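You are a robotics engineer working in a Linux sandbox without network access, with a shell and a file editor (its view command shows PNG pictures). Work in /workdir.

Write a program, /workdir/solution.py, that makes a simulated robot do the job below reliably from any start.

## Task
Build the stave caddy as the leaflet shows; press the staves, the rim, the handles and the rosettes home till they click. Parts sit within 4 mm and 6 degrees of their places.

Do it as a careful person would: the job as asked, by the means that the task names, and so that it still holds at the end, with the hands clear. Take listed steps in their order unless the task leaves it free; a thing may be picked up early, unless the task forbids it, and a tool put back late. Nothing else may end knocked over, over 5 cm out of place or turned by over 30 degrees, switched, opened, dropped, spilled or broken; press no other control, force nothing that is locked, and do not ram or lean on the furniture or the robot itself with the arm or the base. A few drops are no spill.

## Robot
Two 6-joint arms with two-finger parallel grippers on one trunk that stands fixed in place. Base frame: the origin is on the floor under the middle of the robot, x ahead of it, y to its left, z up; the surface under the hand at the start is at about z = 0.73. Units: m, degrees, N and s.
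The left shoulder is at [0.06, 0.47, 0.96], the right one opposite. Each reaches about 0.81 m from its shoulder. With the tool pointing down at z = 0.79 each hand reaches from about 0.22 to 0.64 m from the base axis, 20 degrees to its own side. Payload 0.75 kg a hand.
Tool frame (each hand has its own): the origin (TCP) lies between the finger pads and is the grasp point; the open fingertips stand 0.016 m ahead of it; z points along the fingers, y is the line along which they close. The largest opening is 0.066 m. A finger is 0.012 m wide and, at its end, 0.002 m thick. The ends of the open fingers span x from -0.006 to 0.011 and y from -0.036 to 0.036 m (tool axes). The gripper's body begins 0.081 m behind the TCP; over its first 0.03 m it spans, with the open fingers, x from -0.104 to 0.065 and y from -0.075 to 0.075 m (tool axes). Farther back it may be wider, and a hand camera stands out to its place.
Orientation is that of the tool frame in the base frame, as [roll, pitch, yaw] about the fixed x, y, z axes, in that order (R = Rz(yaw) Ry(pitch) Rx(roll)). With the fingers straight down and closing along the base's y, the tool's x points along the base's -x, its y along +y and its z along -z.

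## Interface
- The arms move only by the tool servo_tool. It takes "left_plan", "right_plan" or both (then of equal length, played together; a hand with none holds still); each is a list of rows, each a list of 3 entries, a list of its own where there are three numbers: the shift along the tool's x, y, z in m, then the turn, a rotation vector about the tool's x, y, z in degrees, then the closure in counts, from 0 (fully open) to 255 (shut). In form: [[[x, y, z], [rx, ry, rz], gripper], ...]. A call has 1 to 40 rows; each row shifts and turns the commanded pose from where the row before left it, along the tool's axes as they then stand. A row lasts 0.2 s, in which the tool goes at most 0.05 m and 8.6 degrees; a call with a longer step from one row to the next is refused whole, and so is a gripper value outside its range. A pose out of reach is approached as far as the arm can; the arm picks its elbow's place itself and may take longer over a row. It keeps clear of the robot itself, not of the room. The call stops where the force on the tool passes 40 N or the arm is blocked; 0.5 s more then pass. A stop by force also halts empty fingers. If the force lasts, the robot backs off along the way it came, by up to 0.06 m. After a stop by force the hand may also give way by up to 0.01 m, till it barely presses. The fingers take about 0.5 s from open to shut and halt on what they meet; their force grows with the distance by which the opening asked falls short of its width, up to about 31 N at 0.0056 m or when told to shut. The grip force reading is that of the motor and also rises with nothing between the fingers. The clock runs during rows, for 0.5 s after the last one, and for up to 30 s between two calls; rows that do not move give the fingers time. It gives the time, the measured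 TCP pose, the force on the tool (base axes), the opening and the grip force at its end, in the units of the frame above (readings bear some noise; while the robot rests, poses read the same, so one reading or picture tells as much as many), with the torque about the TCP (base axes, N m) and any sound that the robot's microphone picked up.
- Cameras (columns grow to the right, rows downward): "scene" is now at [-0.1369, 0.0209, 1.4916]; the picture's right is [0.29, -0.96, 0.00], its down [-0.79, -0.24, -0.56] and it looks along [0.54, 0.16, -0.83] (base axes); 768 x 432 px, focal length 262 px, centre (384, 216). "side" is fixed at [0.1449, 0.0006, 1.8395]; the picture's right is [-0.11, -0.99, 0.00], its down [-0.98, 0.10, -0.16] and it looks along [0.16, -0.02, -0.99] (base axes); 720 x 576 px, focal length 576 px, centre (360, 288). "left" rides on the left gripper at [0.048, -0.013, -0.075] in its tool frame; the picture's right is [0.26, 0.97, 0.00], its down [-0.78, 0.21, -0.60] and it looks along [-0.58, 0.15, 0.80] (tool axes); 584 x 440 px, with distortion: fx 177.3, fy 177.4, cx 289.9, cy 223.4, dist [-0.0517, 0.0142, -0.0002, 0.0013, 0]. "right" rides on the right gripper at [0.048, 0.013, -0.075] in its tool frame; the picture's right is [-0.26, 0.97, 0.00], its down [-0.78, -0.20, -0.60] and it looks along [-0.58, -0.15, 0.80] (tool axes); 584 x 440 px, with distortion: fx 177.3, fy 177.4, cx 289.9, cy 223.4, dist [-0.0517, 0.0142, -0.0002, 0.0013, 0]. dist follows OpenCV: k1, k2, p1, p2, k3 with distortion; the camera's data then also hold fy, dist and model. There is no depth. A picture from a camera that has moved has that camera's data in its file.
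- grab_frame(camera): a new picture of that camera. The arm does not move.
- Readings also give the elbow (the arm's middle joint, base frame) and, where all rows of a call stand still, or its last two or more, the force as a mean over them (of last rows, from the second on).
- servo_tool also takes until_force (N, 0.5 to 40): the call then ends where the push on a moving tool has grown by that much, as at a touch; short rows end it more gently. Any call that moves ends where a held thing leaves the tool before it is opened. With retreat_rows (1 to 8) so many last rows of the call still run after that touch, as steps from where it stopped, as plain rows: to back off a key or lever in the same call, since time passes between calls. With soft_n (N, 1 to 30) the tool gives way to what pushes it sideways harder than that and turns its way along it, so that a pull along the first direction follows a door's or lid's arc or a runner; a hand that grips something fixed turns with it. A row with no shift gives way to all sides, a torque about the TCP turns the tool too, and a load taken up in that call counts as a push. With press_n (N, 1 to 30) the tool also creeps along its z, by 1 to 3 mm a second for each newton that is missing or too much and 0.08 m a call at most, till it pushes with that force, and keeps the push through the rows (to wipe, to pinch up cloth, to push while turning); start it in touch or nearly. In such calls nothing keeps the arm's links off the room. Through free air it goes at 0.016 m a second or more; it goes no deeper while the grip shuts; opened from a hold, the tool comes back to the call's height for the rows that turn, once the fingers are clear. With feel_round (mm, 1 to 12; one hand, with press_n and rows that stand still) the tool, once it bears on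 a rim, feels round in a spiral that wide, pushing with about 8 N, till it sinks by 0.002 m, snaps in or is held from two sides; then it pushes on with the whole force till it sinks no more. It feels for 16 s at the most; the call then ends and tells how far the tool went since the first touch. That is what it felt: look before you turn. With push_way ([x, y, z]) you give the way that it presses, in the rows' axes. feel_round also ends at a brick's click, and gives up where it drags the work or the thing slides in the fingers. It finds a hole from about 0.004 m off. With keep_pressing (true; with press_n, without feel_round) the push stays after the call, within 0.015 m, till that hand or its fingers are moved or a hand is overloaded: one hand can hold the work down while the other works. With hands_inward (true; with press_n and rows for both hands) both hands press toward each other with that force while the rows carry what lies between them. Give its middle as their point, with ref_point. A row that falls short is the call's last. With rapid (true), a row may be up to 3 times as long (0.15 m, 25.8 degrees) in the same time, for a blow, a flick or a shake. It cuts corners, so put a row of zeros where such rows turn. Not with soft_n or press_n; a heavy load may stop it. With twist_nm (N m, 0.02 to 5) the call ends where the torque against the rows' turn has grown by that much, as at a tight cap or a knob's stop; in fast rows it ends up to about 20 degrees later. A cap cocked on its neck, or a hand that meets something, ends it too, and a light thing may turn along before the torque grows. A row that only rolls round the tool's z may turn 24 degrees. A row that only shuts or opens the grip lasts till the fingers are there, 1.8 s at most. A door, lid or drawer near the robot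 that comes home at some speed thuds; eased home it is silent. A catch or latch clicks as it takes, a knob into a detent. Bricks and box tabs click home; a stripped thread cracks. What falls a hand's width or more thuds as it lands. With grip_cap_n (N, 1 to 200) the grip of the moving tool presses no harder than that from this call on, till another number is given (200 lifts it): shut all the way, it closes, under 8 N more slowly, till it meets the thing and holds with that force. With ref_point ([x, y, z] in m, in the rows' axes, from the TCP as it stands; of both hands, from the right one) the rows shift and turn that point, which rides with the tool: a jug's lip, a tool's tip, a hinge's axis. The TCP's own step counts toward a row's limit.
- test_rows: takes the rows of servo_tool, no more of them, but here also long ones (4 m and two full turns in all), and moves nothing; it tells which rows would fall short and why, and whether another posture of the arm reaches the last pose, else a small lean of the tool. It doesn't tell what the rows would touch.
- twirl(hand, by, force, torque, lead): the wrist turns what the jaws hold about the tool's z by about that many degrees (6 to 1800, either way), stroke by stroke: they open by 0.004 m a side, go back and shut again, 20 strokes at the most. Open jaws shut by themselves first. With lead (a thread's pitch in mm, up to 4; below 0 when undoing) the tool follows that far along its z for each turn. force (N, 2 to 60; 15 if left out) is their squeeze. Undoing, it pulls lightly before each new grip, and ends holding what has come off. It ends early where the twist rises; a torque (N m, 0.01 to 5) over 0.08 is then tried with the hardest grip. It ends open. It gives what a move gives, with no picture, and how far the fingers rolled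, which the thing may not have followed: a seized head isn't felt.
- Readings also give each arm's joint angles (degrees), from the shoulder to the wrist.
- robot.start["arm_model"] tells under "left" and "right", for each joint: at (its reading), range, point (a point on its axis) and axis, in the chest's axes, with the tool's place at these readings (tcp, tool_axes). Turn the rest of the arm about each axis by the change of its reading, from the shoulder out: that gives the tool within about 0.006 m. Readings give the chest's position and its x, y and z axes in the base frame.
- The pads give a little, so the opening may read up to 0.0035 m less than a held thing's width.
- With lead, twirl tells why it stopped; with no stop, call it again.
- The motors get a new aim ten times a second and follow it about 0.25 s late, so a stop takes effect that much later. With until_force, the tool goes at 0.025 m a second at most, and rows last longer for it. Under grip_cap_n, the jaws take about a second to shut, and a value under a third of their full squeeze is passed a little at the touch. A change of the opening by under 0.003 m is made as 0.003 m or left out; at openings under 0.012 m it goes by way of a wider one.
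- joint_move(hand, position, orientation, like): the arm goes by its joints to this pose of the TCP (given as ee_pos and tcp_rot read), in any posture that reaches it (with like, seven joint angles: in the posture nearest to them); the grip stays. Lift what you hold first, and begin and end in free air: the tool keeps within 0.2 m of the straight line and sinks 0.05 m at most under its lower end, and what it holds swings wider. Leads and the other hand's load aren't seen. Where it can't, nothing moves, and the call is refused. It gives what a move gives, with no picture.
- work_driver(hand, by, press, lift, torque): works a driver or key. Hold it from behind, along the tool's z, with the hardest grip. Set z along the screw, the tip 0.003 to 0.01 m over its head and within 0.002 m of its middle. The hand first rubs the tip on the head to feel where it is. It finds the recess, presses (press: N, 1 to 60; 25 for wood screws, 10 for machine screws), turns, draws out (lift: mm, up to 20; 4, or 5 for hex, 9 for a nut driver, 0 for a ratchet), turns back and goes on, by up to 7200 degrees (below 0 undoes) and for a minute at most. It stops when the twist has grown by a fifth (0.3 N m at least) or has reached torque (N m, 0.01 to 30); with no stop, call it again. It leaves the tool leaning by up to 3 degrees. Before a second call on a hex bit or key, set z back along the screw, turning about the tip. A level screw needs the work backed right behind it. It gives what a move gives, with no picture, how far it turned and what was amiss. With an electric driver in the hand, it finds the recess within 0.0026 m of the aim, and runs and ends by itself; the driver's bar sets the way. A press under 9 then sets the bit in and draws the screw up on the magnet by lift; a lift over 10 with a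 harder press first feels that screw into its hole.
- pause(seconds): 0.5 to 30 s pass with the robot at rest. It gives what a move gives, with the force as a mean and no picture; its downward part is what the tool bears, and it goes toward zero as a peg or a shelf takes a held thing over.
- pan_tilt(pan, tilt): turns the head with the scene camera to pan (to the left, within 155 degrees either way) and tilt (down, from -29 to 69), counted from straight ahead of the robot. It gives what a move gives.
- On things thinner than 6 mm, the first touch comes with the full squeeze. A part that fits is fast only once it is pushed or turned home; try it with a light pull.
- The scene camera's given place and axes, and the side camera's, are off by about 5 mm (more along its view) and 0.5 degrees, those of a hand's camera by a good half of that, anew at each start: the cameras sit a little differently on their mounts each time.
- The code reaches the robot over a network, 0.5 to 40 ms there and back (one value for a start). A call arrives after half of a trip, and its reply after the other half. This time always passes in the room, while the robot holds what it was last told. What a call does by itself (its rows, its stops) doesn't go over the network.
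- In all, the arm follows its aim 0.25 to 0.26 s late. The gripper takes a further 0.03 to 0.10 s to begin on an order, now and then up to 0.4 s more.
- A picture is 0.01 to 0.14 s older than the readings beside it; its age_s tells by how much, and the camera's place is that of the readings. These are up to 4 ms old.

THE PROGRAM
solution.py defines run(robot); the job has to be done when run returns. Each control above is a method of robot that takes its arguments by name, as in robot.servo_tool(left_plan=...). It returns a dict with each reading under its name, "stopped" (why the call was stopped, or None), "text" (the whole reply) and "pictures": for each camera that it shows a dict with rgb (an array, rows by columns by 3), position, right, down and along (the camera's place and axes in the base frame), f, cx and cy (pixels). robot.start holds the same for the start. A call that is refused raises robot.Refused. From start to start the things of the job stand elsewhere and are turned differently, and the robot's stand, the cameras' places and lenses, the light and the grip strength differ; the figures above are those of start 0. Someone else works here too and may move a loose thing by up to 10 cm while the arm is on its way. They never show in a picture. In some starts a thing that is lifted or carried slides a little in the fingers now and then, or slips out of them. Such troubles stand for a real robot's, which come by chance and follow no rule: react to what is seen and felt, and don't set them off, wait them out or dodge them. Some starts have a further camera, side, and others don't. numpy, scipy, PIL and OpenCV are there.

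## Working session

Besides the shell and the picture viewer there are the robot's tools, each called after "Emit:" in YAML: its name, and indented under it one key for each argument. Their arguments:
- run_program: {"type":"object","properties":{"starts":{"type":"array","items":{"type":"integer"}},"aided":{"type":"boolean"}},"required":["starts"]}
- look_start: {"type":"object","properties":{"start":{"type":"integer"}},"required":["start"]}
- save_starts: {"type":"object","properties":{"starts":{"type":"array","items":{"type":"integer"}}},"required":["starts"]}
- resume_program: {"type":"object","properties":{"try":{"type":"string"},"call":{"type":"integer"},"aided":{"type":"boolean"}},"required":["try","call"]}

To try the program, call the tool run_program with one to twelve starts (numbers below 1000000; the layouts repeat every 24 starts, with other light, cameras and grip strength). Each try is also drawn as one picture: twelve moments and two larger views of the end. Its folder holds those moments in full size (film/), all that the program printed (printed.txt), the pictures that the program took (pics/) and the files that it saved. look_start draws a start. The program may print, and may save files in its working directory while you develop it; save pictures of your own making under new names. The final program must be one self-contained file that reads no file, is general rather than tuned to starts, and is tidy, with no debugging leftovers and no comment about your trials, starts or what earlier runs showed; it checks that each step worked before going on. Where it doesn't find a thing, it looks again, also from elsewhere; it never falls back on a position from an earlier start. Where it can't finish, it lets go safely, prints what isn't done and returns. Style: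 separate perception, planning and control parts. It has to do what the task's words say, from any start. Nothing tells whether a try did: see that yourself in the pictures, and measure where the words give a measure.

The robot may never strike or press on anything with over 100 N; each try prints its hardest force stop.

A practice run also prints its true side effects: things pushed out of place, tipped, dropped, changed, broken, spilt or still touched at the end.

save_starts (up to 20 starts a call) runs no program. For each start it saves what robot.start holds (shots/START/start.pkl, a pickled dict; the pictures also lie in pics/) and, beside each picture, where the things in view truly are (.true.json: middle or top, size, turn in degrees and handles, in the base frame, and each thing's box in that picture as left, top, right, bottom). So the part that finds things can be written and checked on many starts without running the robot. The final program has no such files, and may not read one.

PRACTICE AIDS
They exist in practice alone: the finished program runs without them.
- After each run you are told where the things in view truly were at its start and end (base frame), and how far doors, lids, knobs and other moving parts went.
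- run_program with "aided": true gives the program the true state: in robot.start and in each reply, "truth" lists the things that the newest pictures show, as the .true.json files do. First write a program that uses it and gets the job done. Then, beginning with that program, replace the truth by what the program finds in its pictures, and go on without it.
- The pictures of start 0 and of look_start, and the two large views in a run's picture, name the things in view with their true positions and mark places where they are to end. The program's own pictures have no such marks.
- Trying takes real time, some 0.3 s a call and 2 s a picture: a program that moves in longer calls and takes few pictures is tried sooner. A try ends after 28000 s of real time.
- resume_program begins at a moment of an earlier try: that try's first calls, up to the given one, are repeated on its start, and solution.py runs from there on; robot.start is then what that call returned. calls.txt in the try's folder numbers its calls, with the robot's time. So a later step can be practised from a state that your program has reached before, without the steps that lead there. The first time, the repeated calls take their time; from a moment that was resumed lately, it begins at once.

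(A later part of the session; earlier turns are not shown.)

Emit:
run_program:
  starts: [217,256,235,284,250,215,274,223,249,298,305,299]
  aided: true

```text
start 217: the program ran to its end; ended at 1698 s after 937 calls; force stops 1, the hardest at 40 N; side effects: none; picture: runs/096_start217/film.png
truly, at the start (base frame, m): drilled caddy base middle [0.292, 0.07, 0.739], turned -88.0 degrees; lining pad middle [0.211, -0.334, 0.745], turned -157.0 degrees; plaited band middle [0.438, 0.236, 0.747], turned 107.0 degrees; plaited band middle [0.24, 0.413, 0.747], turned 176.0 degrees; plaited band middle [0.42, 0.445, 0.747], turned -90.0 degrees; plaited band middle [0.28, 0.247, 0.747], turned -116.0 degrees; wooden stave middle [0.425, -0.125, 0.786], turned -90.0 degrees; wooden stave middle [0.425, -0.175, 0.786], turned -90.0 degrees; wooden stave middle [0.425, -0.225, 0.786], turned -90.0 degrees; wooden stave middle [0.425, -0.275, 0.786], turned -90.0 degrees; wooden stave middle [0.425, -0.325, 0.786], turned -90.0 degrees; wooden stave middle [0.47, -0.125, 0.786], turned -90.0 degrees; wooden stave middle [0.47, -0.175, 0.786], turned -90.0 degrees; wooden stave middle [0.47, -0.225, 0.786], turned -90.0 degrees; wooden stave middle [0.47, -0.275, 0.786], turned -90.0 degrees; wooden stave middle [0.47, -0.325, 0.786], turned -90.0 degrees
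truly, at the end (base frame, m): drilled caddy base middle [0.306, 0.002, 0.739], turned -12.0 degrees; lining pad middle [0.305, 0.001, 0.755], turned 167.0 degrees; plaited band middle [0.306, 0.0, 0.757], turned 168.0 degrees; plaited band middle [0.307, 0.002, 0.775], turned 168.0 degrees; plaited band middle [0.305, 0.001, 0.793], turned -12.0 degrees; plaited band middle [0.307, 0.0, 0.811], turned -12.0 degrees; wooden stave middle [0.349, 0.031, 0.784], turned -73.0 degrees; wooden stave middle [0.314, 0.039, 0.784], turned -64.0 degrees; wooden stave middle [0.362, 0.008, 0.784], turned -62.0 degrees; wooden stave middle [0.279, 0.046, 0.784], turned -48.0 degrees; wooden stave middle [0.257, 0.031, 0.784], turned -39.0 degrees; wooden stave middle [0.355, -0.028, 0.784], turned -75.0 degrees; wooden stave middle [0.333, -0.043, 0.784], turned -87.0 degrees; wooden stave middle [0.249, -0.004, 0.784], turned -64.0 degrees; wooden stave middle [0.298, -0.036, 0.784], turned -47.0 degrees; wooden stave middle [0.263, -0.028, 0.784], turned -25.0 degrees
The caddy is built.

start 256: the program ran to its end; ended at 1671 s after 882 calls; force stops 0; side effects: none; picture: runs/096_start256/film.png
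truly, at the start (base frame, m): drilled caddy base middle [0.518, 0.02, 0.739], turned -78.0 degrees; lining pad middle [0.337, -0.392, 0.745], turned -54.0 degrees; plaited band middle [0.504, 0.212, 0.747], turned 81.0 degrees; plaited band middle [0.347, 0.395, 0.747], turned -91.0 degrees; plaited band middle [0.542, 0.393, 0.747], turned -97.0 degrees; plaited band middle [0.342, 0.219, 0.747], turned -53.0 degrees; wooden stave middle [0.525, -0.175, 0.786], turned -90.0 degrees; wooden stave middle [0.525, -0.225, 0.786], turned -90.0 degrees; wooden stave middle [0.525, -0.275, 0.786], turned -90.0 degrees; wooden stave middle [0.525, -0.325, 0.786], turned -90.0 degrees; wooden stave middle [0.525, -0.375, 0.786], turned -90.0 degrees; wooden stave middle [0.57, -0.175, 0.786], turned -90.0 degrees; wooden stave middle [0.57, -0.225, 0.786], turned -90.0 degrees; wooden stave middle [0.57, -0.275, 0.786], turned -90.0 degrees; wooden stave middle [0.57, -0.325, 0.786], turned -90.0 degrees; wooden stave middle [0.57, -0.375, 0.786], turned -90.0 degrees
truly, at the end (base frame, m): drilled caddy base middle [0.314, -0.024, 0.739], turned -14.0 degrees; lining pad middle [0.313, -0.023, 0.755], turned -14.0 degrees; plaited band middle [0.313, -0.025, 0.757], turned -14.0 degrees; plaited band middle [0.313, -0.025, 0.775], turned -14.0 degrees; plaited band middle [0.313, -0.025, 0.793], turned 166.0 degrees; plaited band middle [0.313, -0.025, 0.811], turned -14.0 degrees; wooden stave middle [0.358, 0.004, 0.784], turned -75.0 degrees; wooden stave middle [0.323, 0.013, 0.784], turned -56.0 degrees; wooden stave middle [0.37, -0.02, 0.784], turned -32.0 degrees; wooden stave middle [0.288, 0.021, 0.784], turned -47.0 degrees; wooden stave middle [0.265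, 0.006, 0.784], turned -40.0 degrees; wooden stave middle [0.362, -0.055, 0.784], turned -61.0 degrees; wooden stave middle [0.34, -0.07, 0.784], turned -56.0 degrees; wooden stave middle [0.257, -0.029, 0.784], turned -41.0 degrees; wooden stave middle [0.305, -0.061, 0.784], turned -49.0 degrees; wooden stave middle [0.27, -0.053, 0.784], turned -31.0 degrees
The caddy is built.

start 235: the program ran to its end; ended at 1544 s after 854 calls; force stops 0; side effects: none; picture: runs/096_start235/film.png
truly, at the start (base frame, m): drilled caddy base middle [0.51, 0.013, 0.739], turned 179.0 degrees; lining pad middle [0.395, -0.343, 0.745], turned 82.0 degrees; plaited band middle [0.572, 0.197, 0.747], turned -60.0 degrees; plaited band middle [0.43, 0.415, 0.747], turned 178.0 degrees; plaited band middle [0.659, 0.369, 0.747], turned 156.0 degrees; plaited band middle [0.391, 0.238, 0.747], turned -178.0 degrees; wooden stave middle [0.573, -0.167, 0.786], turned -92.0 degrees; wooden stave middle [0.572, -0.217, 0.786], turned -92.0 degrees; wooden stave middle [0.57, -0.267, 0.786], turned -92.0 degrees; wooden stave middle [0.569, -0.317, 0.786], turned -92.0 degrees; wooden stave middle [0.567, -0.367, 0.786], turned -92.0 degrees; wooden stave middle [0.618, -0.168, 0.786], turned -92.0 degrees; wooden stave middle [0.617, -0.218, 0.786], turned -92.0 degrees; wooden stave middle [0.615, -0.268, 0.786], turned -92.0 degrees; wooden stave middle [0.614, -0.318, 0.786], turned -92.0 degrees; wooden stave middle [0.612, -0.368, 0.786], turned -92.0 degrees
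truly, at the end (base frame, m): drilled caddy base middle [0.361, -0.014, 0.739], turned 166.0 degrees; lining pad middle [0.36, -0.014, 0.755], turned -14.0 degrees; plaited band middle [0.36, -0.015, 0.757], turned 166.0 degrees; plaited band middle [0.361, -0.015, 0.775], turned 166.0 degrees; plaited band middle [0.361, -0.015, 0.793], turned -14.0 degrees; plaited band middle [0.361, -0.015, 0.811], turned 166.0 degrees; wooden stave middle [0.405, 0.014, 0.784], turned -72.0 degrees; wooden stave middle [0.418, -0.009, 0.784], turned -36.0 degrees; wooden stave middle [0.37, 0.023, 0.784], turned -50.0 degrees; wooden stave middle [0.335, 0.032, 0.784], turned -40.0 degrees; wooden stave middle [0.409, -0.044, 0.784], turned -59.0 degrees; wooden stave middle [0.313, 0.017, 0.784], turned -69.0 degrees; wooden stave middle [0.387, -0.059, 0.784], turned -53.0 degrees; wooden stave middle [0.304, -0.018, 0.784], turned -42.0 degrees; wooden stave middle [0.352, -0.051, 0.784], turned -56.0 degrees; wooden stave middle [0.317, -0.042, 0.784], turned -16.0 degrees
The caddy is built.

start 284: the program ran to its end; ended at 1414 s after 741 calls; force stops 0; side effects: none; picture: runs/096_start284/film.png
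truly, at the start (base frame, m): drilled caddy base middle [0.425, -0.079, 0.739], turned 14.0 degrees; lining pad middle [0.33, -0.513, 0.745], turned 177.0 degrees; plaited band middle [0.529, 0.128, 0.747], turned -91.0 degrees; plaited band middle [0.362, 0.285, 0.747], turned 157.0 degrees; plaited band middle [0.558, 0.271, 0.747], turned 173.0 degrees; plaited band middle [0.369, 0.13, 0.747], turned -91.0 degrees; wooden stave middle [0.514, -0.26, 0.786], turned -87.0 degrees; wooden stave middle [0.517, -0.31, 0.786], turned -87.0 degrees; wooden stave middle [0.52, -0.36, 0.786], turned -87.0 degrees; wooden stave middle [0.523, -0.41, 0.786], turned -87.0 degrees; wooden stave middle [0.525, -0.46, 0.786], turned -87.0 degrees; wooden stave middle [0.559, -0.258, 0.786], turned -87.0 degrees; wooden stave middle [0.562, -0.308, 0.786], turned -87.0 degrees; wooden stave middle [0.565, -0.358, 0.786], turned -87.0 degrees; wooden stave middle [0.568, -0.408, 0.786], turned -87.0 degrees; wooden stave middle [0.57, -0.458, 0.786], turned -87.0 degrees
truly, at the end (base frame, m): drilled caddy base middle [0.302, -0.028, 0.739], turned -10.0 degrees; lining pad middle [0.301, -0.028, 0.755], turned 170.0 degrees; plaited band middle [0.302, -0.027, 0.757], turned 170.0 degrees; plaited band middle [0.301, -0.028, 0.775], turned 170.0 degrees; plaited band middle [0.302, -0.029, 0.793], turned 170.0 degrees; plaited band middle [0.303, -0.028, 0.811], turned -10.0 degrees; wooden stave middle [0.344, 0.003, 0.784], turned -48.0 degrees; wooden stave middle [0.358, -0.019, 0.784], turned -22.0 degrees; wooden stave middle [0.309, 0.01, 0.784], turned -45.0 degrees; wooden stave middle [0.273, 0.016, 0.784], turned -41.0 degrees; wooden stave middle [0.352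, -0.055, 0.784], turned 2.0 degrees; wooden stave middle [0.252, -0.001, 0.784], turned -38.0 degrees; wooden stave middle [0.331, -0.071, 0.784], turned -51.0 degrees; wooden stave middle [0.246, -0.036, 0.784], turned -35.0 degrees; wooden stave middle [0.296, -0.065, 0.784], turned -40.0 degrees; wooden stave middle [0.26, -0.059, 0.784], turned -4.0 degrees
The caddy is built.

start 250: the program ran to its end; ended at 1367 s after 754 calls; force stops 0; side effects: none; picture: runs/096_start250/film.png
truly, at the start (base frame, m): drilled caddy base middle [0.48, 0.039, 0.739], turned 35.0 degrees; lining pad middle [0.324, -0.313, 0.745], turned -87.0 degrees; plaited band middle [0.524, 0.275, 0.747], turned -88.0 degrees; plaited band middle [0.358, 0.428, 0.747], turned -88.0 degrees; plaited band middle [0.517, 0.435, 0.747], turned -88.0 degrees; plaited band middle [0.364, 0.268, 0.747], turned -88.0 degrees; wooden stave middle [0.508, -0.117, 0.786], turned -87.0 degrees; wooden stave middle [0.511, -0.167, 0.786], turned -87.0 degrees; wooden stave middle [0.514, -0.217, 0.786], turned -87.0 degrees; wooden stave middle [0.517, -0.267, 0.786], turned -87.0 degrees; wooden stave middle [0.519, -0.317, 0.786], turned -87.0 degrees; wooden stave middle [0.553, -0.115, 0.786], turned -87.0 degrees; wooden stave middle [0.556, -0.165, 0.786], turned -87.0 degrees; wooden stave middle [0.559, -0.214, 0.786], turned -87.0 degrees; wooden stave middle [0.561, -0.264, 0.786], turned -87.0 degrees; wooden stave middle [0.564, -0.314, 0.786], turned -87.0 degrees
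truly, at the end (base frame, m): drilled caddy base middle [0.309, 0.004, 0.739], turned -4.0 degrees; lining pad middle [0.309, 0.004, 0.755], turned 175.0 degrees; plaited band middle [0.309, 0.003, 0.757], turned -5.0 degrees; plaited band middle [0.308, 0.004, 0.775], turned -4.0 degrees; plaited band middle [0.31, 0.003, 0.793], turned -5.0 degrees; plaited band middle [0.31, 0.003, 0.811], turned -4.0 degrees; wooden stave middle [0.348, 0.039, 0.784], turned -73.0 degrees; wooden stave middle [0.364, 0.018, 0.784], turned -43.0 degrees; wooden stave middle [0.312, 0.042, 0.784], turned -44.0 degrees; wooden stave middle [0.276, 0.045, 0.784], turned -35.0 degrees; wooden stave middle [0.361, -0.018, 0.784], turned -49.0 degrees; wooden stave middle [0.256, 0.026, 0.784], turned -54.0 degrees; wooden stave middle [0.342, -0.037, 0.784], turned -64.0 degrees; wooden stave middle [0.306, -0.034, 0.784], turned -47.0 degrees; wooden stave middle [0.254, -0.01, 0.784], turned -45.0 degrees; wooden stave middle [0.27, -0.031, 0.784], turned -24.0 degrees
The caddy is built.

start 215: the program ran to its end; ended at 1267 s after 693 calls; force stops 0; side effects: none; picture: runs/096_start215/film.png
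truly, at the start (base frame, m): drilled caddy base middle [0.563, -0.002, 0.739], turned 15.0 degrees; lining pad middle [0.449, -0.475, 0.745], turned 132.0 degrees; plaited band middle [0.594, 0.187, 0.747], turned -3.0 degrees; plaited band middle [0.41, 0.345, 0.747], turned -90.0 degrees; plaited band middle [0.641, 0.336, 0.747], turned -2.0 degrees; plaited band middle [0.41, 0.185, 0.747], turned -90.0 degrees; wooden stave middle [0.555, -0.235, 0.786], turned -82.0 degrees; wooden stave middle [0.562, -0.284, 0.786], turned -82.0 degrees; wooden stave middle [0.568, -0.334, 0.786], turned -82.0 degrees; wooden stave middle [0.575, -0.383, 0.786], turned -82.0 degrees; wooden stave middle [0.582, -0.433, 0.786], turned -82.0 degrees; wooden stave middle [0.6, -0.229, 0.786], turned -82.0 degrees; wooden stave middle [0.606, -0.278, 0.786], turned -82.0 degrees; wooden stave middle [0.613, -0.328, 0.786], turned -82.0 degrees; wooden stave middle [0.62, -0.377, 0.786], turned -82.0 degrees; wooden stave middle [0.626, -0.427, 0.786], turned -82.0 degrees
truly, at the end (base frame, m): drilled caddy base middle [0.353, -0.022, 0.739], turned -3.0 degrees; lining pad middle [0.353, -0.022, 0.755], turned 177.0 degrees; plaited band middle [0.354, -0.021, 0.757], turned -3.0 degrees; plaited band middle [0.354, -0.023, 0.775], turned -3.0 degrees; plaited band middle [0.354, -0.024, 0.793], turned -3.0 degrees; plaited band middle [0.353, -0.024, 0.811], turned -3.0 degrees; wooden stave middle [0.391, 0.014, 0.784], turned -53.0 degrees; wooden stave middle [0.408, -0.007, 0.784], turned -20.0 degrees; wooden stave middle [0.355, 0.016, 0.784], turned -43.0 degrees; wooden stave middle [0.319, 0.018, 0.784], turned -35.0 degrees; wooden stave middle [0.406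, -0.043, 0.784], turned -30.0 degrees; wooden stave middle [0.3, -0.001, 0.784], turned -45.0 degrees; wooden stave middle [0.387, -0.062, 0.784], turned -48.0 degrees; wooden stave middle [0.351, -0.06, 0.784], turned -41.0 degrees; wooden stave middle [0.298, -0.037, 0.784], turned -30.0 degrees; wooden stave middle [0.315, -0.058, 0.784], turned 20.0 degrees
The caddy is built.

start 274: the program ran to its end; ended at 1363 s after 751 calls; force stops 0; side effects: none; picture: runs/096_start274/film.png
truly, at the start (base frame, m): drilled caddy base middle [0.48, 0.039, 0.739], turned 35.0 degrees; lining pad middle [0.324, -0.313, 0.745], turned -87.0 degrees; plaited band middle [0.524, 0.275, 0.747], turned -88.0 degrees; plaited band middle [0.358, 0.428, 0.747], turned -88.0 degrees; plaited band middle [0.517, 0.435, 0.747], turned -88.0 degrees; plaited band middle [0.364, 0.268, 0.747], turned -88.0 degrees; wooden stave middle [0.508, -0.117, 0.786], turned -87.0 degrees; wooden stave middle [0.511, -0.167, 0.786], turned -87.0 degrees; wooden stave middle [0.514, -0.217, 0.786], turned -87.0 degrees; wooden stave middle [0.517, -0.267, 0.786], turned -87.0 degrees; wooden stave middle [0.519, -0.317, 0.786], turned -87.0 degrees; wooden stave middle [0.553, -0.115, 0.786], turned -87.0 degrees; wooden stave middle [0.556, -0.165, 0.786], turned -87.0 degrees; wooden stave middle [0.559, -0.214, 0.786], turned -87.0 degrees; wooden stave middle [0.561, -0.264, 0.786], turned -87.0 degrees; wooden stave middle [0.564, -0.314, 0.786], turned -87.0 degrees
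truly, at the end (base frame, m): drilled caddy base middle [0.312, 0.007, 0.739], turned -4.0 degrees; lining pad middle [0.311, 0.006, 0.755], turned 175.0 degrees; plaited band middle [0.312, 0.006, 0.757], turned -5.0 degrees; plaited band middle [0.313, 0.006, 0.775], turned -4.0 degrees; plaited band middle [0.312, 0.006, 0.793], turned -5.0 degrees; plaited band middle [0.313, 0.006, 0.811], turned -5.0 degrees; wooden stave middle [0.351, 0.042, 0.784], turned -80.0 degrees; wooden stave middle [0.368, 0.021, 0.784], turned -45.0 degrees; wooden stave middle [0.315, 0.045, 0.784], turned -43.0 degrees; wooden stave middle [0.279, 0.048, 0.784], turned -39.0 degrees; wooden stave middle [0.365, -0.015, 0.784], turned -51.0 degrees; wooden stave middle [0.26, 0.029, 0.784], turned -62.0 degrees; wooden stave middle [0.345, -0.033, 0.784], turned -60.0 degrees; wooden stave middle [0.309, -0.031, 0.784], turned -44.0 degrees; wooden stave middle [0.257, -0.006, 0.784], turned -38.0 degrees; wooden stave middle [0.274, -0.028, 0.784], turned -17.0 degrees
The caddy is built.

start 223: the program ran to its end; ended at 1387 s after 761 calls; force stops 0; side effects: none; picture: runs/096_start223/film.png
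truly, at the start (base frame, m): drilled caddy base middle [0.408, -0.051, 0.739], turned 32.0 degrees; lining pad middle [0.335, -0.446, 0.745], turned -83.0 degrees; plaited band middle [0.509, 0.211, 0.747], turned -87.0 degrees; plaited band middle [0.367, 0.328, 0.747], turned -76.0 degrees; plaited band middle [0.533, 0.394, 0.747], turned -3.0 degrees; plaited band middle [0.364, 0.166, 0.747], turned -168.0 degrees; wooden stave middle [0.508, -0.24, 0.786], turned -83.0 degrees; wooden stave middle [0.513, -0.289, 0.786], turned -83.0 degrees; wooden stave middle [0.519, -0.339, 0.786], turned -83.0 degrees; wooden stave middle [0.525, -0.389, 0.786], turned -83.0 degrees; wooden stave middle [0.531, -0.438, 0.786], turned -83.0 degrees; wooden stave middle [0.552, -0.234, 0.786], turned -83.0 degrees; wooden stave middle [0.558, -0.284, 0.786], turned -83.0 degrees; wooden stave middle [0.564, -0.334, 0.786], turned -83.0 degrees; wooden stave middle [0.57, -0.383, 0.786], turned -83.0 degrees; wooden stave middle [0.575, -0.433, 0.786], turned -83.0 degrees
truly, at the end (base frame, m): drilled caddy base middle [0.298, -0.023, 0.739], turned -9.0 degrees; lining pad middle [0.297, -0.024, 0.755], turned -9.0 degrees; plaited band middle [0.298, -0.025, 0.757], turned 171.0 degrees; plaited band middle [0.297, -0.022, 0.775], turned -9.0 degrees; plaited band middle [0.297, -0.023, 0.793], turned -9.0 degrees; plaited band middle [0.298, -0.024, 0.811], turned 171.0 degrees; wooden stave middle [0.339, 0.009, 0.784], turned -49.0 degrees; wooden stave middle [0.354, -0.013, 0.784], turned -29.0 degrees; wooden stave middle [0.303, 0.014, 0.784], turned -56.0 degrees; wooden stave middle [0.268, 0.02, 0.784], turned -59.0 degrees; wooden stave middle [0.348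, -0.049, 0.784], turned -21.0 degrees; wooden stave middle [0.247, 0.003, 0.784], turned -38.0 degrees; wooden stave middle [0.327, -0.066, 0.784], turned -48.0 degrees; wooden stave middle [0.241, -0.033, 0.784], turned -37.0 degrees; wooden stave middle [0.292, -0.061, 0.784], turned -31.0 degrees; wooden stave middle [0.256, -0.055, 0.784], turned 22.0 degrees
The caddy is built.

start 249: the program ran to its end; ended at 1494 s after 835 calls; force stops 0; side effects: none; picture: runs/096_start249/film.png
truly, at the start (base frame, m): drilled caddy base middle [0.533, -0.029, 0.739], turned 114.0 degrees; lining pad middle [0.444, -0.457, 0.745], turned -168.0 degrees; plaited band middle [0.595, 0.216, 0.747], turned -89.0 degrees; plaited band middle [0.46, 0.34, 0.747], turned 3.0 degrees; plaited band middle [0.613, 0.393, 0.747], turned -177.0 degrees; plaited band middle [0.452, 0.201, 0.747], turned 87.0 degrees; wooden stave middle [0.625, -0.225, 0.786], turned -90.0 degrees; wooden stave middle [0.625, -0.275, 0.786], turned -90.0 degrees; wooden stave middle [0.625, -0.325, 0.786], turned -90.0 degrees; wooden stave middle [0.625, -0.375, 0.786], turned -90.0 degrees; wooden stave middle [0.625, -0.425, 0.786], turned -90.0 degrees; wooden stave middle [0.67, -0.225, 0.786], turned -90.0 degrees; wooden stave middle [0.67, -0.275, 0.786], turned -90.0 degrees; wooden stave middle [0.67, -0.325, 0.786], turned -90.0 degrees; wooden stave middle [0.67, -0.375, 0.786], turned -90.0 degrees; wooden stave middle [0.67, -0.425, 0.786], turned -90.0 degrees
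truly, at the end (base frame, m): drilled caddy base middle [0.399, -0.024, 0.739], turned 165.0 degrees; lining pad middle [0.399, -0.024, 0.755], turned 165.0 degrees; plaited band middle [0.398, -0.025, 0.757], turned 166.0 degrees; plaited band middle [0.398, -0.025, 0.775], turned -14.0 degrees; plaited band middle [0.399, -0.025, 0.793], turned 165.0 degrees; plaited band middle [0.399, -0.025, 0.811], turned 166.0 degrees; wooden stave middle [0.443, 0.004, 0.784], turned -56.0 degrees; wooden stave middle [0.455, -0.02, 0.784], turned -44.0 degrees; wooden stave middle [0.408, 0.013, 0.784], turned -56.0 degrees; wooden stave middle [0.373, 0.022, 0.784], turned -51.0 degrees; wooden stave middle [0.446, -0.055, 0.784], turned -55.0 degrees; wooden stave middle [0.351, 0.007, 0.784], turned -42.0 degrees; wooden stave middle [0.424, -0.07, 0.784], turned -63.0 degrees; wooden stave middle [0.389, -0.061, 0.784], turned -65.0 degrees; wooden stave middle [0.342, -0.028, 0.784], turned -53.0 degrees; wooden stave middle [0.354, -0.052, 0.784], turned -8.0 degrees
The caddy is built.

start 298: the program ran to its end; ended at 1384 s after 769 calls; force stops 0; side effects: none; picture: runs/096_start298/film.png
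truly, at the start (base frame, m): drilled caddy base middle [0.48, 0.038, 0.739], turned 35.0 degrees; lining pad middle [0.324, -0.313, 0.745], turned -87.0 degrees; plaited band middle [0.524, 0.275, 0.747], turned -88.0 degrees; plaited band middle [0.358, 0.428, 0.747], turned -88.0 degrees; plaited band middle [0.518, 0.435, 0.747], turned -88.0 degrees; plaited band middle [0.364, 0.268, 0.747], turned -88.0 degrees; wooden stave middle [0.508, -0.117, 0.786], turned -87.0 degrees; wooden stave middle [0.511, -0.167, 0.786], turned -87.0 degrees; wooden stave middle [0.514, -0.217, 0.786], turned -87.0 degrees; wooden stave middle [0.516, -0.267, 0.786], turned -87.0 degrees; wooden stave middle [0.519, -0.317, 0.786], turned -87.0 degrees; wooden stave middle [0.553, -0.115, 0.786], turned -87.0 degrees; wooden stave middle [0.556, -0.165, 0.786], turned -87.0 degrees; wooden stave middle [0.559, -0.215, 0.786], turned -87.0 degrees; wooden stave middle [0.561, -0.265, 0.786], turned -87.0 degrees; wooden stave middle [0.564, -0.315, 0.786], turned -87.0 degrees
truly, at the end (base frame, m): drilled caddy base middle [0.31, 0.008, 0.739], turned -12.0 degrees; lining pad middle [0.311, 0.008, 0.755], turned 168.0 degrees; plaited band middle [0.311, 0.007, 0.757], turned -12.0 degrees; plaited band middle [0.31, 0.008, 0.775], turned -12.0 degrees; plaited band middle [0.311, 0.007, 0.793], turned -12.0 degrees; plaited band middle [0.311, 0.008, 0.811], turned -12.0 degrees; wooden stave middle [0.354, 0.038, 0.784], turned -73.0 degrees; wooden stave middle [0.318, 0.045, 0.784], turned -79.0 degrees; wooden stave middle [0.367, 0.014, 0.784], turned -23.0 degrees; wooden stave middle [0.283, 0.053, 0.784], turned -35.0 degrees; wooden stave middle [0.261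, 0.037, 0.784], turned -32.0 degrees; wooden stave middle [0.359, -0.021, 0.784], turned -79.0 degrees; wooden stave middle [0.338, -0.036, 0.784], turned -61.0 degrees; wooden stave middle [0.254, 0.002, 0.784], turned -37.0 degrees; wooden stave middle [0.302, -0.029, 0.784], turned -48.0 degrees; wooden stave middle [0.267, -0.021, 0.784], turned -34.0 degrees
The caddy is built.

start 305: the program ran to its end; ended at 1528 s after 834 calls; force stops 0; side effects: none; picture: runs/096_start305/film.png
truly, at the start (base frame, m): drilled caddy base middle [0.363, -0.095, 0.739], turned 104.0 degrees; lining pad middle [0.232, -0.461, 0.745], turned -91.0 degrees; plaited band middle [0.45, 0.1, 0.747], turned 98.0 degrees; plaited band middle [0.237, 0.321, 0.747], turned -88.0 degrees; plaited band middle [0.42, 0.31, 0.747], turned -89.0 degrees; plaited band middle [0.234, 0.138, 0.747], turned -129.0 degrees; wooden stave middle [0.431, -0.281, 0.786], turned -91.0 degrees; wooden stave middle [0.43, -0.331, 0.786], turned -91.0 degrees; wooden stave middle [0.429, -0.381, 0.786], turned -91.0 degrees; wooden stave middle [0.428, -0.431, 0.786], turned -91.0 degrees; wooden stave middle [0.427, -0.481, 0.786], turned -91.0 degrees; wooden stave middle [0.476, -0.282, 0.786], turned -91.0 degrees; wooden stave middle [0.475, -0.332, 0.786], turned -91.0 degrees; wooden stave middle [0.474, -0.382, 0.786], turned -91.0 degrees; wooden stave middle [0.473, -0.432, 0.786], turned -91.0 degrees; wooden stave middle [0.472, -0.482, 0.786], turned -91.0 degrees
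truly, at the end (base frame, m): drilled caddy base middle [0.311, -0.02, 0.739], turned 165.0 degrees; lining pad middle [0.313, -0.019, 0.755], turned -15.0 degrees; plaited band middle [0.311, -0.022, 0.757], turned 165.0 degrees; plaited band middle [0.311, -0.021, 0.775], turned -15.0 degrees; plaited band middle [0.311, -0.022, 0.793], turned -15.0 degrees; plaited band middle [0.311, -0.022, 0.811], turned -15.0 degrees; wooden stave middle [0.356, 0.007, 0.784], turned -44.0 degrees; wooden stave middle [0.321, 0.016, 0.784], turned -42.0 degrees; wooden stave middle [0.368, -0.017, 0.784], turned -28.0 degrees; wooden stave middle [0.286, 0.026, 0.784], turned -34.0 degrees; wooden stave middle [0.264, 0.011, 0.784], turned -19.0 degrees; wooden stave middle [0.359, -0.051, 0.784], turned -58.0 degrees; wooden stave middle [0.336, -0.066, 0.784], turned -53.0 degrees; wooden stave middle [0.254, -0.024, 0.784], turned -38.0 degrees; wooden stave middle [0.302, -0.057, 0.784], turned -43.0 degrees; wooden stave middle [0.267, -0.048, 0.784], turned -44.0 degrees
The caddy is built.

start 299: the program ran to its end; ended at 1620 s after 876 calls; force stops 0; side effects: none; picture: runs/096_start299/film.png
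truly, at the start (base frame, m): drilled caddy base middle [0.36, -0.018, 0.739], turned -160.0 degrees; lining pad middle [0.211, -0.399, 0.745], turned -164.0 degrees; plaited band middle [0.422, 0.179, 0.747], turned -4.0 degrees; plaited band middle [0.227, 0.376, 0.747], turned -169.0 degrees; plaited band middle [0.498, 0.382, 0.747], turned 5.0 degrees; plaited band middle [0.273, 0.213, 0.747], turned -76.0 degrees; wooden stave middle [0.425, -0.196, 0.786], turned -91.0 degrees; wooden stave middle [0.424, -0.246, 0.786], turned -91.0 degrees; wooden stave middle [0.423, -0.296, 0.786], turned -91.0 degrees; wooden stave middle [0.423, -0.346, 0.786], turned -91.0 degrees; wooden stave middle [0.422, -0.396, 0.786], turned -91.0 degrees; wooden stave middle [0.47, -0.197, 0.786], turned -91.0 degrees; wooden stave middle [0.469, -0.247, 0.786], turned -91.0 degrees; wooden stave middle [0.468, -0.297, 0.786], turned -91.0 degrees; wooden stave middle [0.468, -0.347, 0.786], turned -91.0 degrees; wooden stave middle [0.467, -0.397, 0.786], turned -91.0 degrees
truly, at the end (base frame, m): drilled caddy base middle [0.306, -0.023, 0.739], turned 170.0 degrees; lining pad middle [0.306, -0.023, 0.755], turned 169.0 degrees; plaited band middle [0.307, -0.023, 0.757], turned -10.0 degrees; plaited band middle [0.305, -0.024, 0.775], turned -10.0 degrees; plaited band middle [0.306, -0.023, 0.793], turned -10.0 degrees; plaited band middle [0.305, -0.023, 0.811], turned -11.0 degrees; wooden stave middle [0.348, 0.008, 0.784], turned -82.0 degrees; wooden stave middle [0.363, -0.014, 0.784], turned -46.0 degrees; wooden stave middle [0.313, 0.015, 0.784], turned -48.0 degrees; wooden stave middle [0.278, 0.021, 0.784], turned -42.0 degrees; wooden stave middle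 [0.356, -0.05, 0.784], turned -47.0 degrees; wooden stave middle [0.256, 0.005, 0.784], turned -57.0 degrees; wooden stave middle [0.335, -0.066, 0.784], turned -61.0 degrees; wooden stave middle [0.25, -0.031, 0.784], turned -40.0 degrees; wooden stave middle [0.3, -0.06, 0.784], turned -45.0 degrees; wooden stave middle [0.264, -0.054, 0.784], turned -31.0 degrees
The caddy is built.
```

```bash
cd /workdir/dev; cp -r src src_096; cd ../runs; for d in 096_*; do echo "== $d $(grep -c snap $d/log.txt)"; grep -E "TROUBLE|thud|slid|left the|STUCK|TRUTH (False|True False)" $d/log.txt | cut -c1-120 ; done
```

```text
== 096_start215 15
[649] TROUBLE it has missed its hole
== 096_start217 15
[59] TROUBLE the fingertips have come out of the holes
[69] TROUBLE the fingertips have come out of the holes
[406]    >> stopped in row 6 (right hand): the held thing left the tool; the commanded pose is now the measured one
[406] TROUBLE the right arm was stopped: stopped in row 6 (right hand): the held thing left the tool; the commanded pose
[552] TROUBLE the band is no longer where it was
[555] TRUTH False False [([0.308, 0.004, 0.757], 169.0, 0)]
[574]    >> stopped in row 2 (left hand): the held thing left the tool; the commanded pose is now the measured one
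[574] TROUBLE the left arm was stopped: stopped in row 2 (left hand): the held thing left the tool; the commanded pose i
[577] TRUTH False False [([0.308, 0.004, 0.757], 169.0, 0)]
[589] TROUBLE the left arm was stopped: stopped in row 1 (left hand): the force on the tool passed its limit at 40 N (th
[592] TRUTH False False [([0.308, 0.004, 0.757], 169.0, 0)]
[614] TROUBLE the band does not hang right in the fingers
[621] TRUTH False False [([0.308, 0.004, 0.757], 169.0, 0)]
[877] TROUBLE the rosette had to be laid down anew
== 096_start223 15
[321]    >> stopped in row 6 (right hand): the held thing left the tool; the commanded pose is now the measured one
[321] TROUBLE the right arm was stopped: stopped in row 6 (right hand): the held thing left the tool; the commanded pose
[477] TROUBLE the fingers pinch the band
[480] TRUTH False False [([0.299, -0.022, 0.757], 172.0, 0)]
[707] TROUBLE the rosette had to be laid down anew
== 096_start235 15
[346] TROUBLE it has missed its hole
[448] TROUBLE the fingers pinch the band
[451] TRUTH False False []
[494] TROUBLE the fingers pinch the band
[497] TRUTH False False [([0.36, -0.014, 0.757], 167.0, 0)]
[540] TROUBLE the fingers pinch the band
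[543] TRUTH False False [([0.362, -0.014, 0.775], 167.0, 0)]
[559] TROUBLE the fingers pinch the band
[562] TRUTH False False [([0.362, -0.014, 0.775], 167.0, 0)]
[576] TROUBLE the fingers pinch the band
[579] TRUTH False False [([0.362, -0.014, 0.775], 167.0, 0)]
[759] TROUBLE it has missed its hole
== 096_start249 15
[60] TROUBLE the fingertips have come out of the holes
[511] TROUBLE the fingers pinch the band
[514] TRUTH False False [([0.4, -0.021, 0.775], -13.0, 0)]
[534] TROUBLE the fingers pinch the band
[537] TRUTH False False [([0.4, -0.021, 0.775], -13.0, 0)]
[555] TROUBLE the fingers pinch the band
[558] TRUTH False False [([0.4, -0.021, 0.775], -13.0, 0)]
[573] TROUBLE the fingers pinch the band
[576] TRUTH False False [([0.4, -0.021, 0.775], -13.0, 0)]
== 096_start250 15
[534] TROUBLE the fingers pinch the band
[537] TRUTH False False [([0.308, 0.004, 0.775], -4.0, 0)]
== 096_start256 15
[469] TROUBLE the fingers pinch the band
[472] TRUTH False False [([0.314, -0.023, 0.757], -13.0, 0)]
[494] TROUBLE the band does not hang right in the fingers
[501] TRUTH False False [([0.314, -0.023, 0.757], -13.0, 0)]
[517] TROUBLE the fingers pinch the band
[524] TRUTH False False [([0.314, -0.023, 0.757], -13.0, 0)]
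[547] TROUBLE the band does not hang right in the fingers
[554] TRUTH False False [([0.314, -0.023, 0.757], -13.0, 0)]
[574] TROUBLE the band does not hang right in the fingers
[581] TRUTH False False [([0.314, -0.023, 0.757], -13.0, 0)]
[669] TROUBLE the fingers have met something
== 096_start274 15
== 096_start284 15
[470] TROUBLE the band does not hang right in the fingers
[477] TRUTH False False [([0.301, -0.027, 0.775], 170.0, 0)]
[489] TROUBLE the fingers pinch the band
[496] TRUTH False False [([0.301, -0.027, 0.775], 170.0, 0)]
[698] TROUBLE the rosette had to be laid down anew
== 096_start298 15
[80] TROUBLE the pad is no longer where it was
[217] TROUBLE it has missed its hole
[441]    >> heard: thud
[446] TROUBLE the band does not hang right in the fingers
[453] TRUTH False False []
[657] TROUBLE it has missed its hole
== 096_start299 15
[466] TROUBLE the fingers pinch the band
[469] TRUTH False False []
[488] TROUBLE the band does not hang right in the fingers
[495] TRUTH False False []
[514] TROUBLE the fingers pinch the band
[521] TRUTH False False []
[535] TROUBLE the fingers pinch the band
[542] TRUTH False False []
[607] TROUBLE the band does not hang right in the fingers
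[614] TRUTH False False [([0.308, -0.021, 0.757], -10.0, 0)]
== 096_start305 15
[80] slide [25.  0.  0.] 30.0 -40 0.044 163.746 0.022
[92] TROUBLE the pad had no room for the hand
[101] slide [ 25. -30.   0.] 0.0 -20 0.044 171.534 0.023
[113] TROUBLE the pad had no room for the hand
[122] slide [ 25. -30.   0.] 0.0 -20 0.044 171.503 0.023
[134] TROUBLE the pad had no room for the hand
[481] TROUBLE it has missed its hole
[496] TROUBLE it has missed its hole
```

```bash
cd /workdir/runs; awk -F'[][]' '$2>=560 && $2<=622' 096_start217/log.txt | cut -c1-210 | grep -v "checkpoint\|caddy"; for s in 217 223 284; do grep -E "rosette (\[|grip|move)|tray moved|centred" 096_start$s/log.txt | cut -c1-120; echo; done; awk -F'[][]' '$2>=660 && $2<=690' 096_start256/log.txt | cut -c1-150
```

```text
[561] band grip [283.18 455.46 738.  ] 0.0 0.0 [-18.   48.   15.6]
[563] band again [ 0.78 -0.49  0.  ] 0.701
[567] reached [-0.78  1.49 -0.82]
[568] band reached [-1.69  2.12 -3.43]
[569] band play 0.01 0.007
[571] band play 0.009 0.007
[573] band play 0.007 0.007
[574]    >> stopped in row 2 (left hand): the held thing left the tool; the commanded pose is now the measured one
[574] TROUBLE the left arm was stopped: stopped in row 2 (left hand): the held thing left the tool; the commanded pose is now the measured one
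[577] TRUTH False False [([0.308, 0.004, 0.757], 169.0, 0)]
[577] RESYNC left [-0.3  -0.11 -0.3   0.13 -0.05 -0.09 -0.12 -0.14  0.2   0.1   0.26 -0.34]
[583] band grip [288.92 457.5  738.  ] 0.0 0.0 [-18.   48.   15.6]
[585] band again [0.6  0.05 0.  ] 0.691
[587] reached [-1.12  1.53 -0.18]
[588] band reached [-1.07  1.78 -3.46]
[589]    >> stopped in row 1 (left hand): the force on the tool passed its limit at 40 N (the readings are from after the stop); the commanded pose is now the measured one
[589] TROUBLE the left arm was stopped: stopped in row 1 (left hand): the force on the tool passed its limit at 40 N (the readings are from after the stop); the commanded pose is now the measured one
[592] TRUTH False False [([0.308, 0.004, 0.757], 169.0, 0)]
[592] RESYNC left [-0.22 -0.11 -0.3   0.29  0.03 -0.2  -0.18 -0.11  0.26  0.25  0.26 -0.35]
[598] band grip [290.4  458.25 738.  ] 0.0 0.0 [-18.   48.   15.6]
[600] band again [1.01 0.15 0.  ] 0.681
[604] reached [-0.55  0.62 -0.27]
[605] band reached [-0.56  1.07 -3.48]
[606] band play 0.008 0.007
[607] rolled 0.008
[610] held band [-2.2   0.   -1.71  6.5 ] 0.466
[614] TROUBLE the band does not hang right in the fingers
[619] band on [ 1.  0. 27.  0.  0.] 0.281 0.251 [0.27 0.17]
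[621] band on [-2.  0. 25.  0.  0.] 0.281 0.251 [0.24 0.16]
[621] TRUTH False False [([0.308, 0.004, 0.757], 169.0, 0)]
[87] checkpoint centred
[756] centred [-0.01  1.21 -0.18]
[758] tray moved [-0.34  0.31 -0.  ]
[761] tray moved [-0.39  0.64 -0.  ]
[789] centred [-0.67  2.73 -1.65]
[791] tray moved [-0.32  2.91 -0.  ]
[794] tray moved [-0.18  2.93 -0.  ]
[813] rosette [ 327.9  -240.25  737.89] 0.0 0.0 0.787
[813] rosette grip 0.867 8.0 8.0 8.0
[826] held rosette [ -0.59  -0.19   0.12   0.86  -5.79 -23.42   0.22] 0.858 0.03
[831] held rosette [ 0.02  0.17 -1.82  1.22 -2.47 -0.32 -0.11] 0.845 0.03
[864] rosette [ 387.05 -403.14  754.  ] 180.0 138.0 0.65
[864] rosette grip 0.27 138.0 42.0 64.0
[884] rosette [ 241.39 -286.12  738.  ] 52.0 -27.0 0.565
[884] rosette grip 0.505 32.0 20.0 32.0
[897] held rosette [-0.88  0.13 -2.05 -4.4  -5.02 -6.47  0.13] 0.785 0.03
[904] held rosette [ 0.13 -0.02 -2.41 -1.56  0.1   1.95  0.21] 0.819 0.03

[69] checkpoint centred
[603] centred [0.9  0.02 0.24]
[605] tray moved [0.12 0.31 0.  ]
[608] tray moved [ 0.99  0.47 -0.  ]
[638] centred [-0.94 -0.08 -0.25]
[640] tray moved [ 0.2  -0.26 -0.  ]
[643] tray moved [ 0.05 -0.58 -0.  ]
[663] rosette [ 420.83 -463.21  738.67] 0.0 0.0 0.81
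[663] rosette grip 0.986 0.0 0.0 0.0
[674] held rosette [ -0.18   0.09  -2.14  -2.34   0.65 -20.7   -0.19] 0.849 0.03
[681] held rosette [-0.17  0.16  0.23 -0.61 -1.96  1.21 -0.05] 0.833 0.03
[697] rosette [ 486.48 -413.23  738.  ] 52.0 -129.0 0.639
[697] rosette grip -0.26 24.0 28.0 24.0
[697] rosette move 0.252 [ 348.87 -436.92  738.1 ]
[714] rosette [ 346.78 -440.68  738.  ] 52.0 0.0 0.508
[714] rosette grip 0.525 32.0 20.0 32.0
[724] held rosette [-0.95  0.01 -4.11  0.21 -6.11  0.91  0.22] 0.821 0.029
[729] held rosette [ 0.04 -0.12 -0.68 -0.39 -2.26 -0.19  0.13] 0.808 0.03

[67] checkpoint centred
[602] centred [-0.08 -0.05 -0.34]
[604] tray moved [-0.17  0.02 -0.  ]
[607] tray moved [-0.05 -0.24 -0.  ]
[632] centred [ 0.15 -0.41  0.09]
[634] tray moved [0.41 0.1  0.  ]
[637] tray moved [ 0.13  0.   -0.  ]
[654] rosette [ 494.02 -460.13  736.58] 0.0 0.0 0.84
[654] rosette grip 0.987 0.0 0.0 0.0
[665] held rosette [ -1.45  -0.15   1.47  -0.54   0.77 -31.56   0.51] 0.824 0.029
[672] held rosette [ 0.19  0.13  0.09  1.87 -3.34  0.37  0.14] 0.833 0.03
[688] rosette [ 429.42 -410.27  738.  ] 52.0 -174.0 0.658
[688] rosette grip -0.43 32.0 20.0 32.0
[688] rosette move 0.545 [ 347.12 -446.26  737.2 ]
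[705] rosette [ 345.16 -445.69  738.  ] 52.0 -129.0 0.608
[705] rosette grip 0.467 32.0 20.0 32.0
[718] held rosette [-0.14  0.1  -1.02 -0.34 -5.83 15.5   0.21] 0.872 0.03
[724] held rosette [ 0.   -0.12  0.04 -0.37 -1.79 -0.87  0.26] 0.88 0.03

[662] caddy [ 0.2  -0.12  1.18] 0.096 [0.89]
[662] band on [ 0.  2. 63.  0.  0.] 0.768 0.738 [0.68 0.45]
[662] TRUTH True True 
[662] checkpoint band
[665] rim grip [ 316.21 -249.5   749.6 ] 0.0 0.0 [ 0.  40.5  7.6] 1.0
[667] rim again [0.06 0.27 0.72] 0.465 1.0
[669] reached [-0.21 -1.86 -8.77]
[669] TROUBLE the fingers have met something
[672] checkpoint trouble
[674] rim on [-6.4  -2.72  7.64] 1.991 0.276 False
[676] rim grip [ 352.94 -322.32  749.7 ] 0.0 0.0 [ 0.  40.5  7.6] 1.0
[678] rim again [ 0.39  0.14 -0.07] 0.306 0.984
[680] reached [-0.55 -0.73 -0.78]
[681] closed 0.022
[684] load [ 0.05 -0.97 -0.88 -0.47  0.28  0.16] [0.9  0.89]
[684] caddy [0.04 0.96 0.55] -0.177 [0.97]
[689] land [ 0.5  -0.93  3.17] [-0.17  0.34 -5.25]
```

```bash
cd /workdir/dev; python final.py; awk 'length>140' ../solution.py | head; cp ../solution.py tidy_097.py; grep -n -i "note(\|checkpoint\|# dev\|truth\|pickle\|open(" ../solution.py | grep -v "note_" | head; head -40 ../solution.py
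```

```text
undefined: []
unused global _
3208 lines
"""Builds the stave caddy: pad, ten staves, four bands, rim, two handles and two rosettes.

Sections: geometry, kit and robot data, perception, control, planning, the job.
Lengths are in metres, angles in degrees, poses are 4 x 4 matrices in the base frame.
"""
import contextlib
import copy
import functools
import itertools

import cv2
import numpy as np
from scipy import ndimage
from scipy.spatial.transform import Rotation

MM = 0.001
UP = np.array([0.0, 0.0, 1.0])


class Trouble(Exception):
    """A step has not worked out."""


# ======================================================================================
# Geometry
# ======================================================================================

def spin(axis, angle):
    """Rotation matrix about the x (0), y (1) or z (2) axis."""
    c, s = np.cos(np.radians(angle)), np.sin(np.radians(angle))
    i, j = (axis + 1) % 3, (axis + 2) % 3
    m = np.eye(3)
    m[i, i], m[i, j], m[j, i], m[j, j] = c, -s, s, c
    return m


def from_rotvec(vector):
    return cv2.Rodrigues(np.radians(np.asarray(vector, float)))[0]
```

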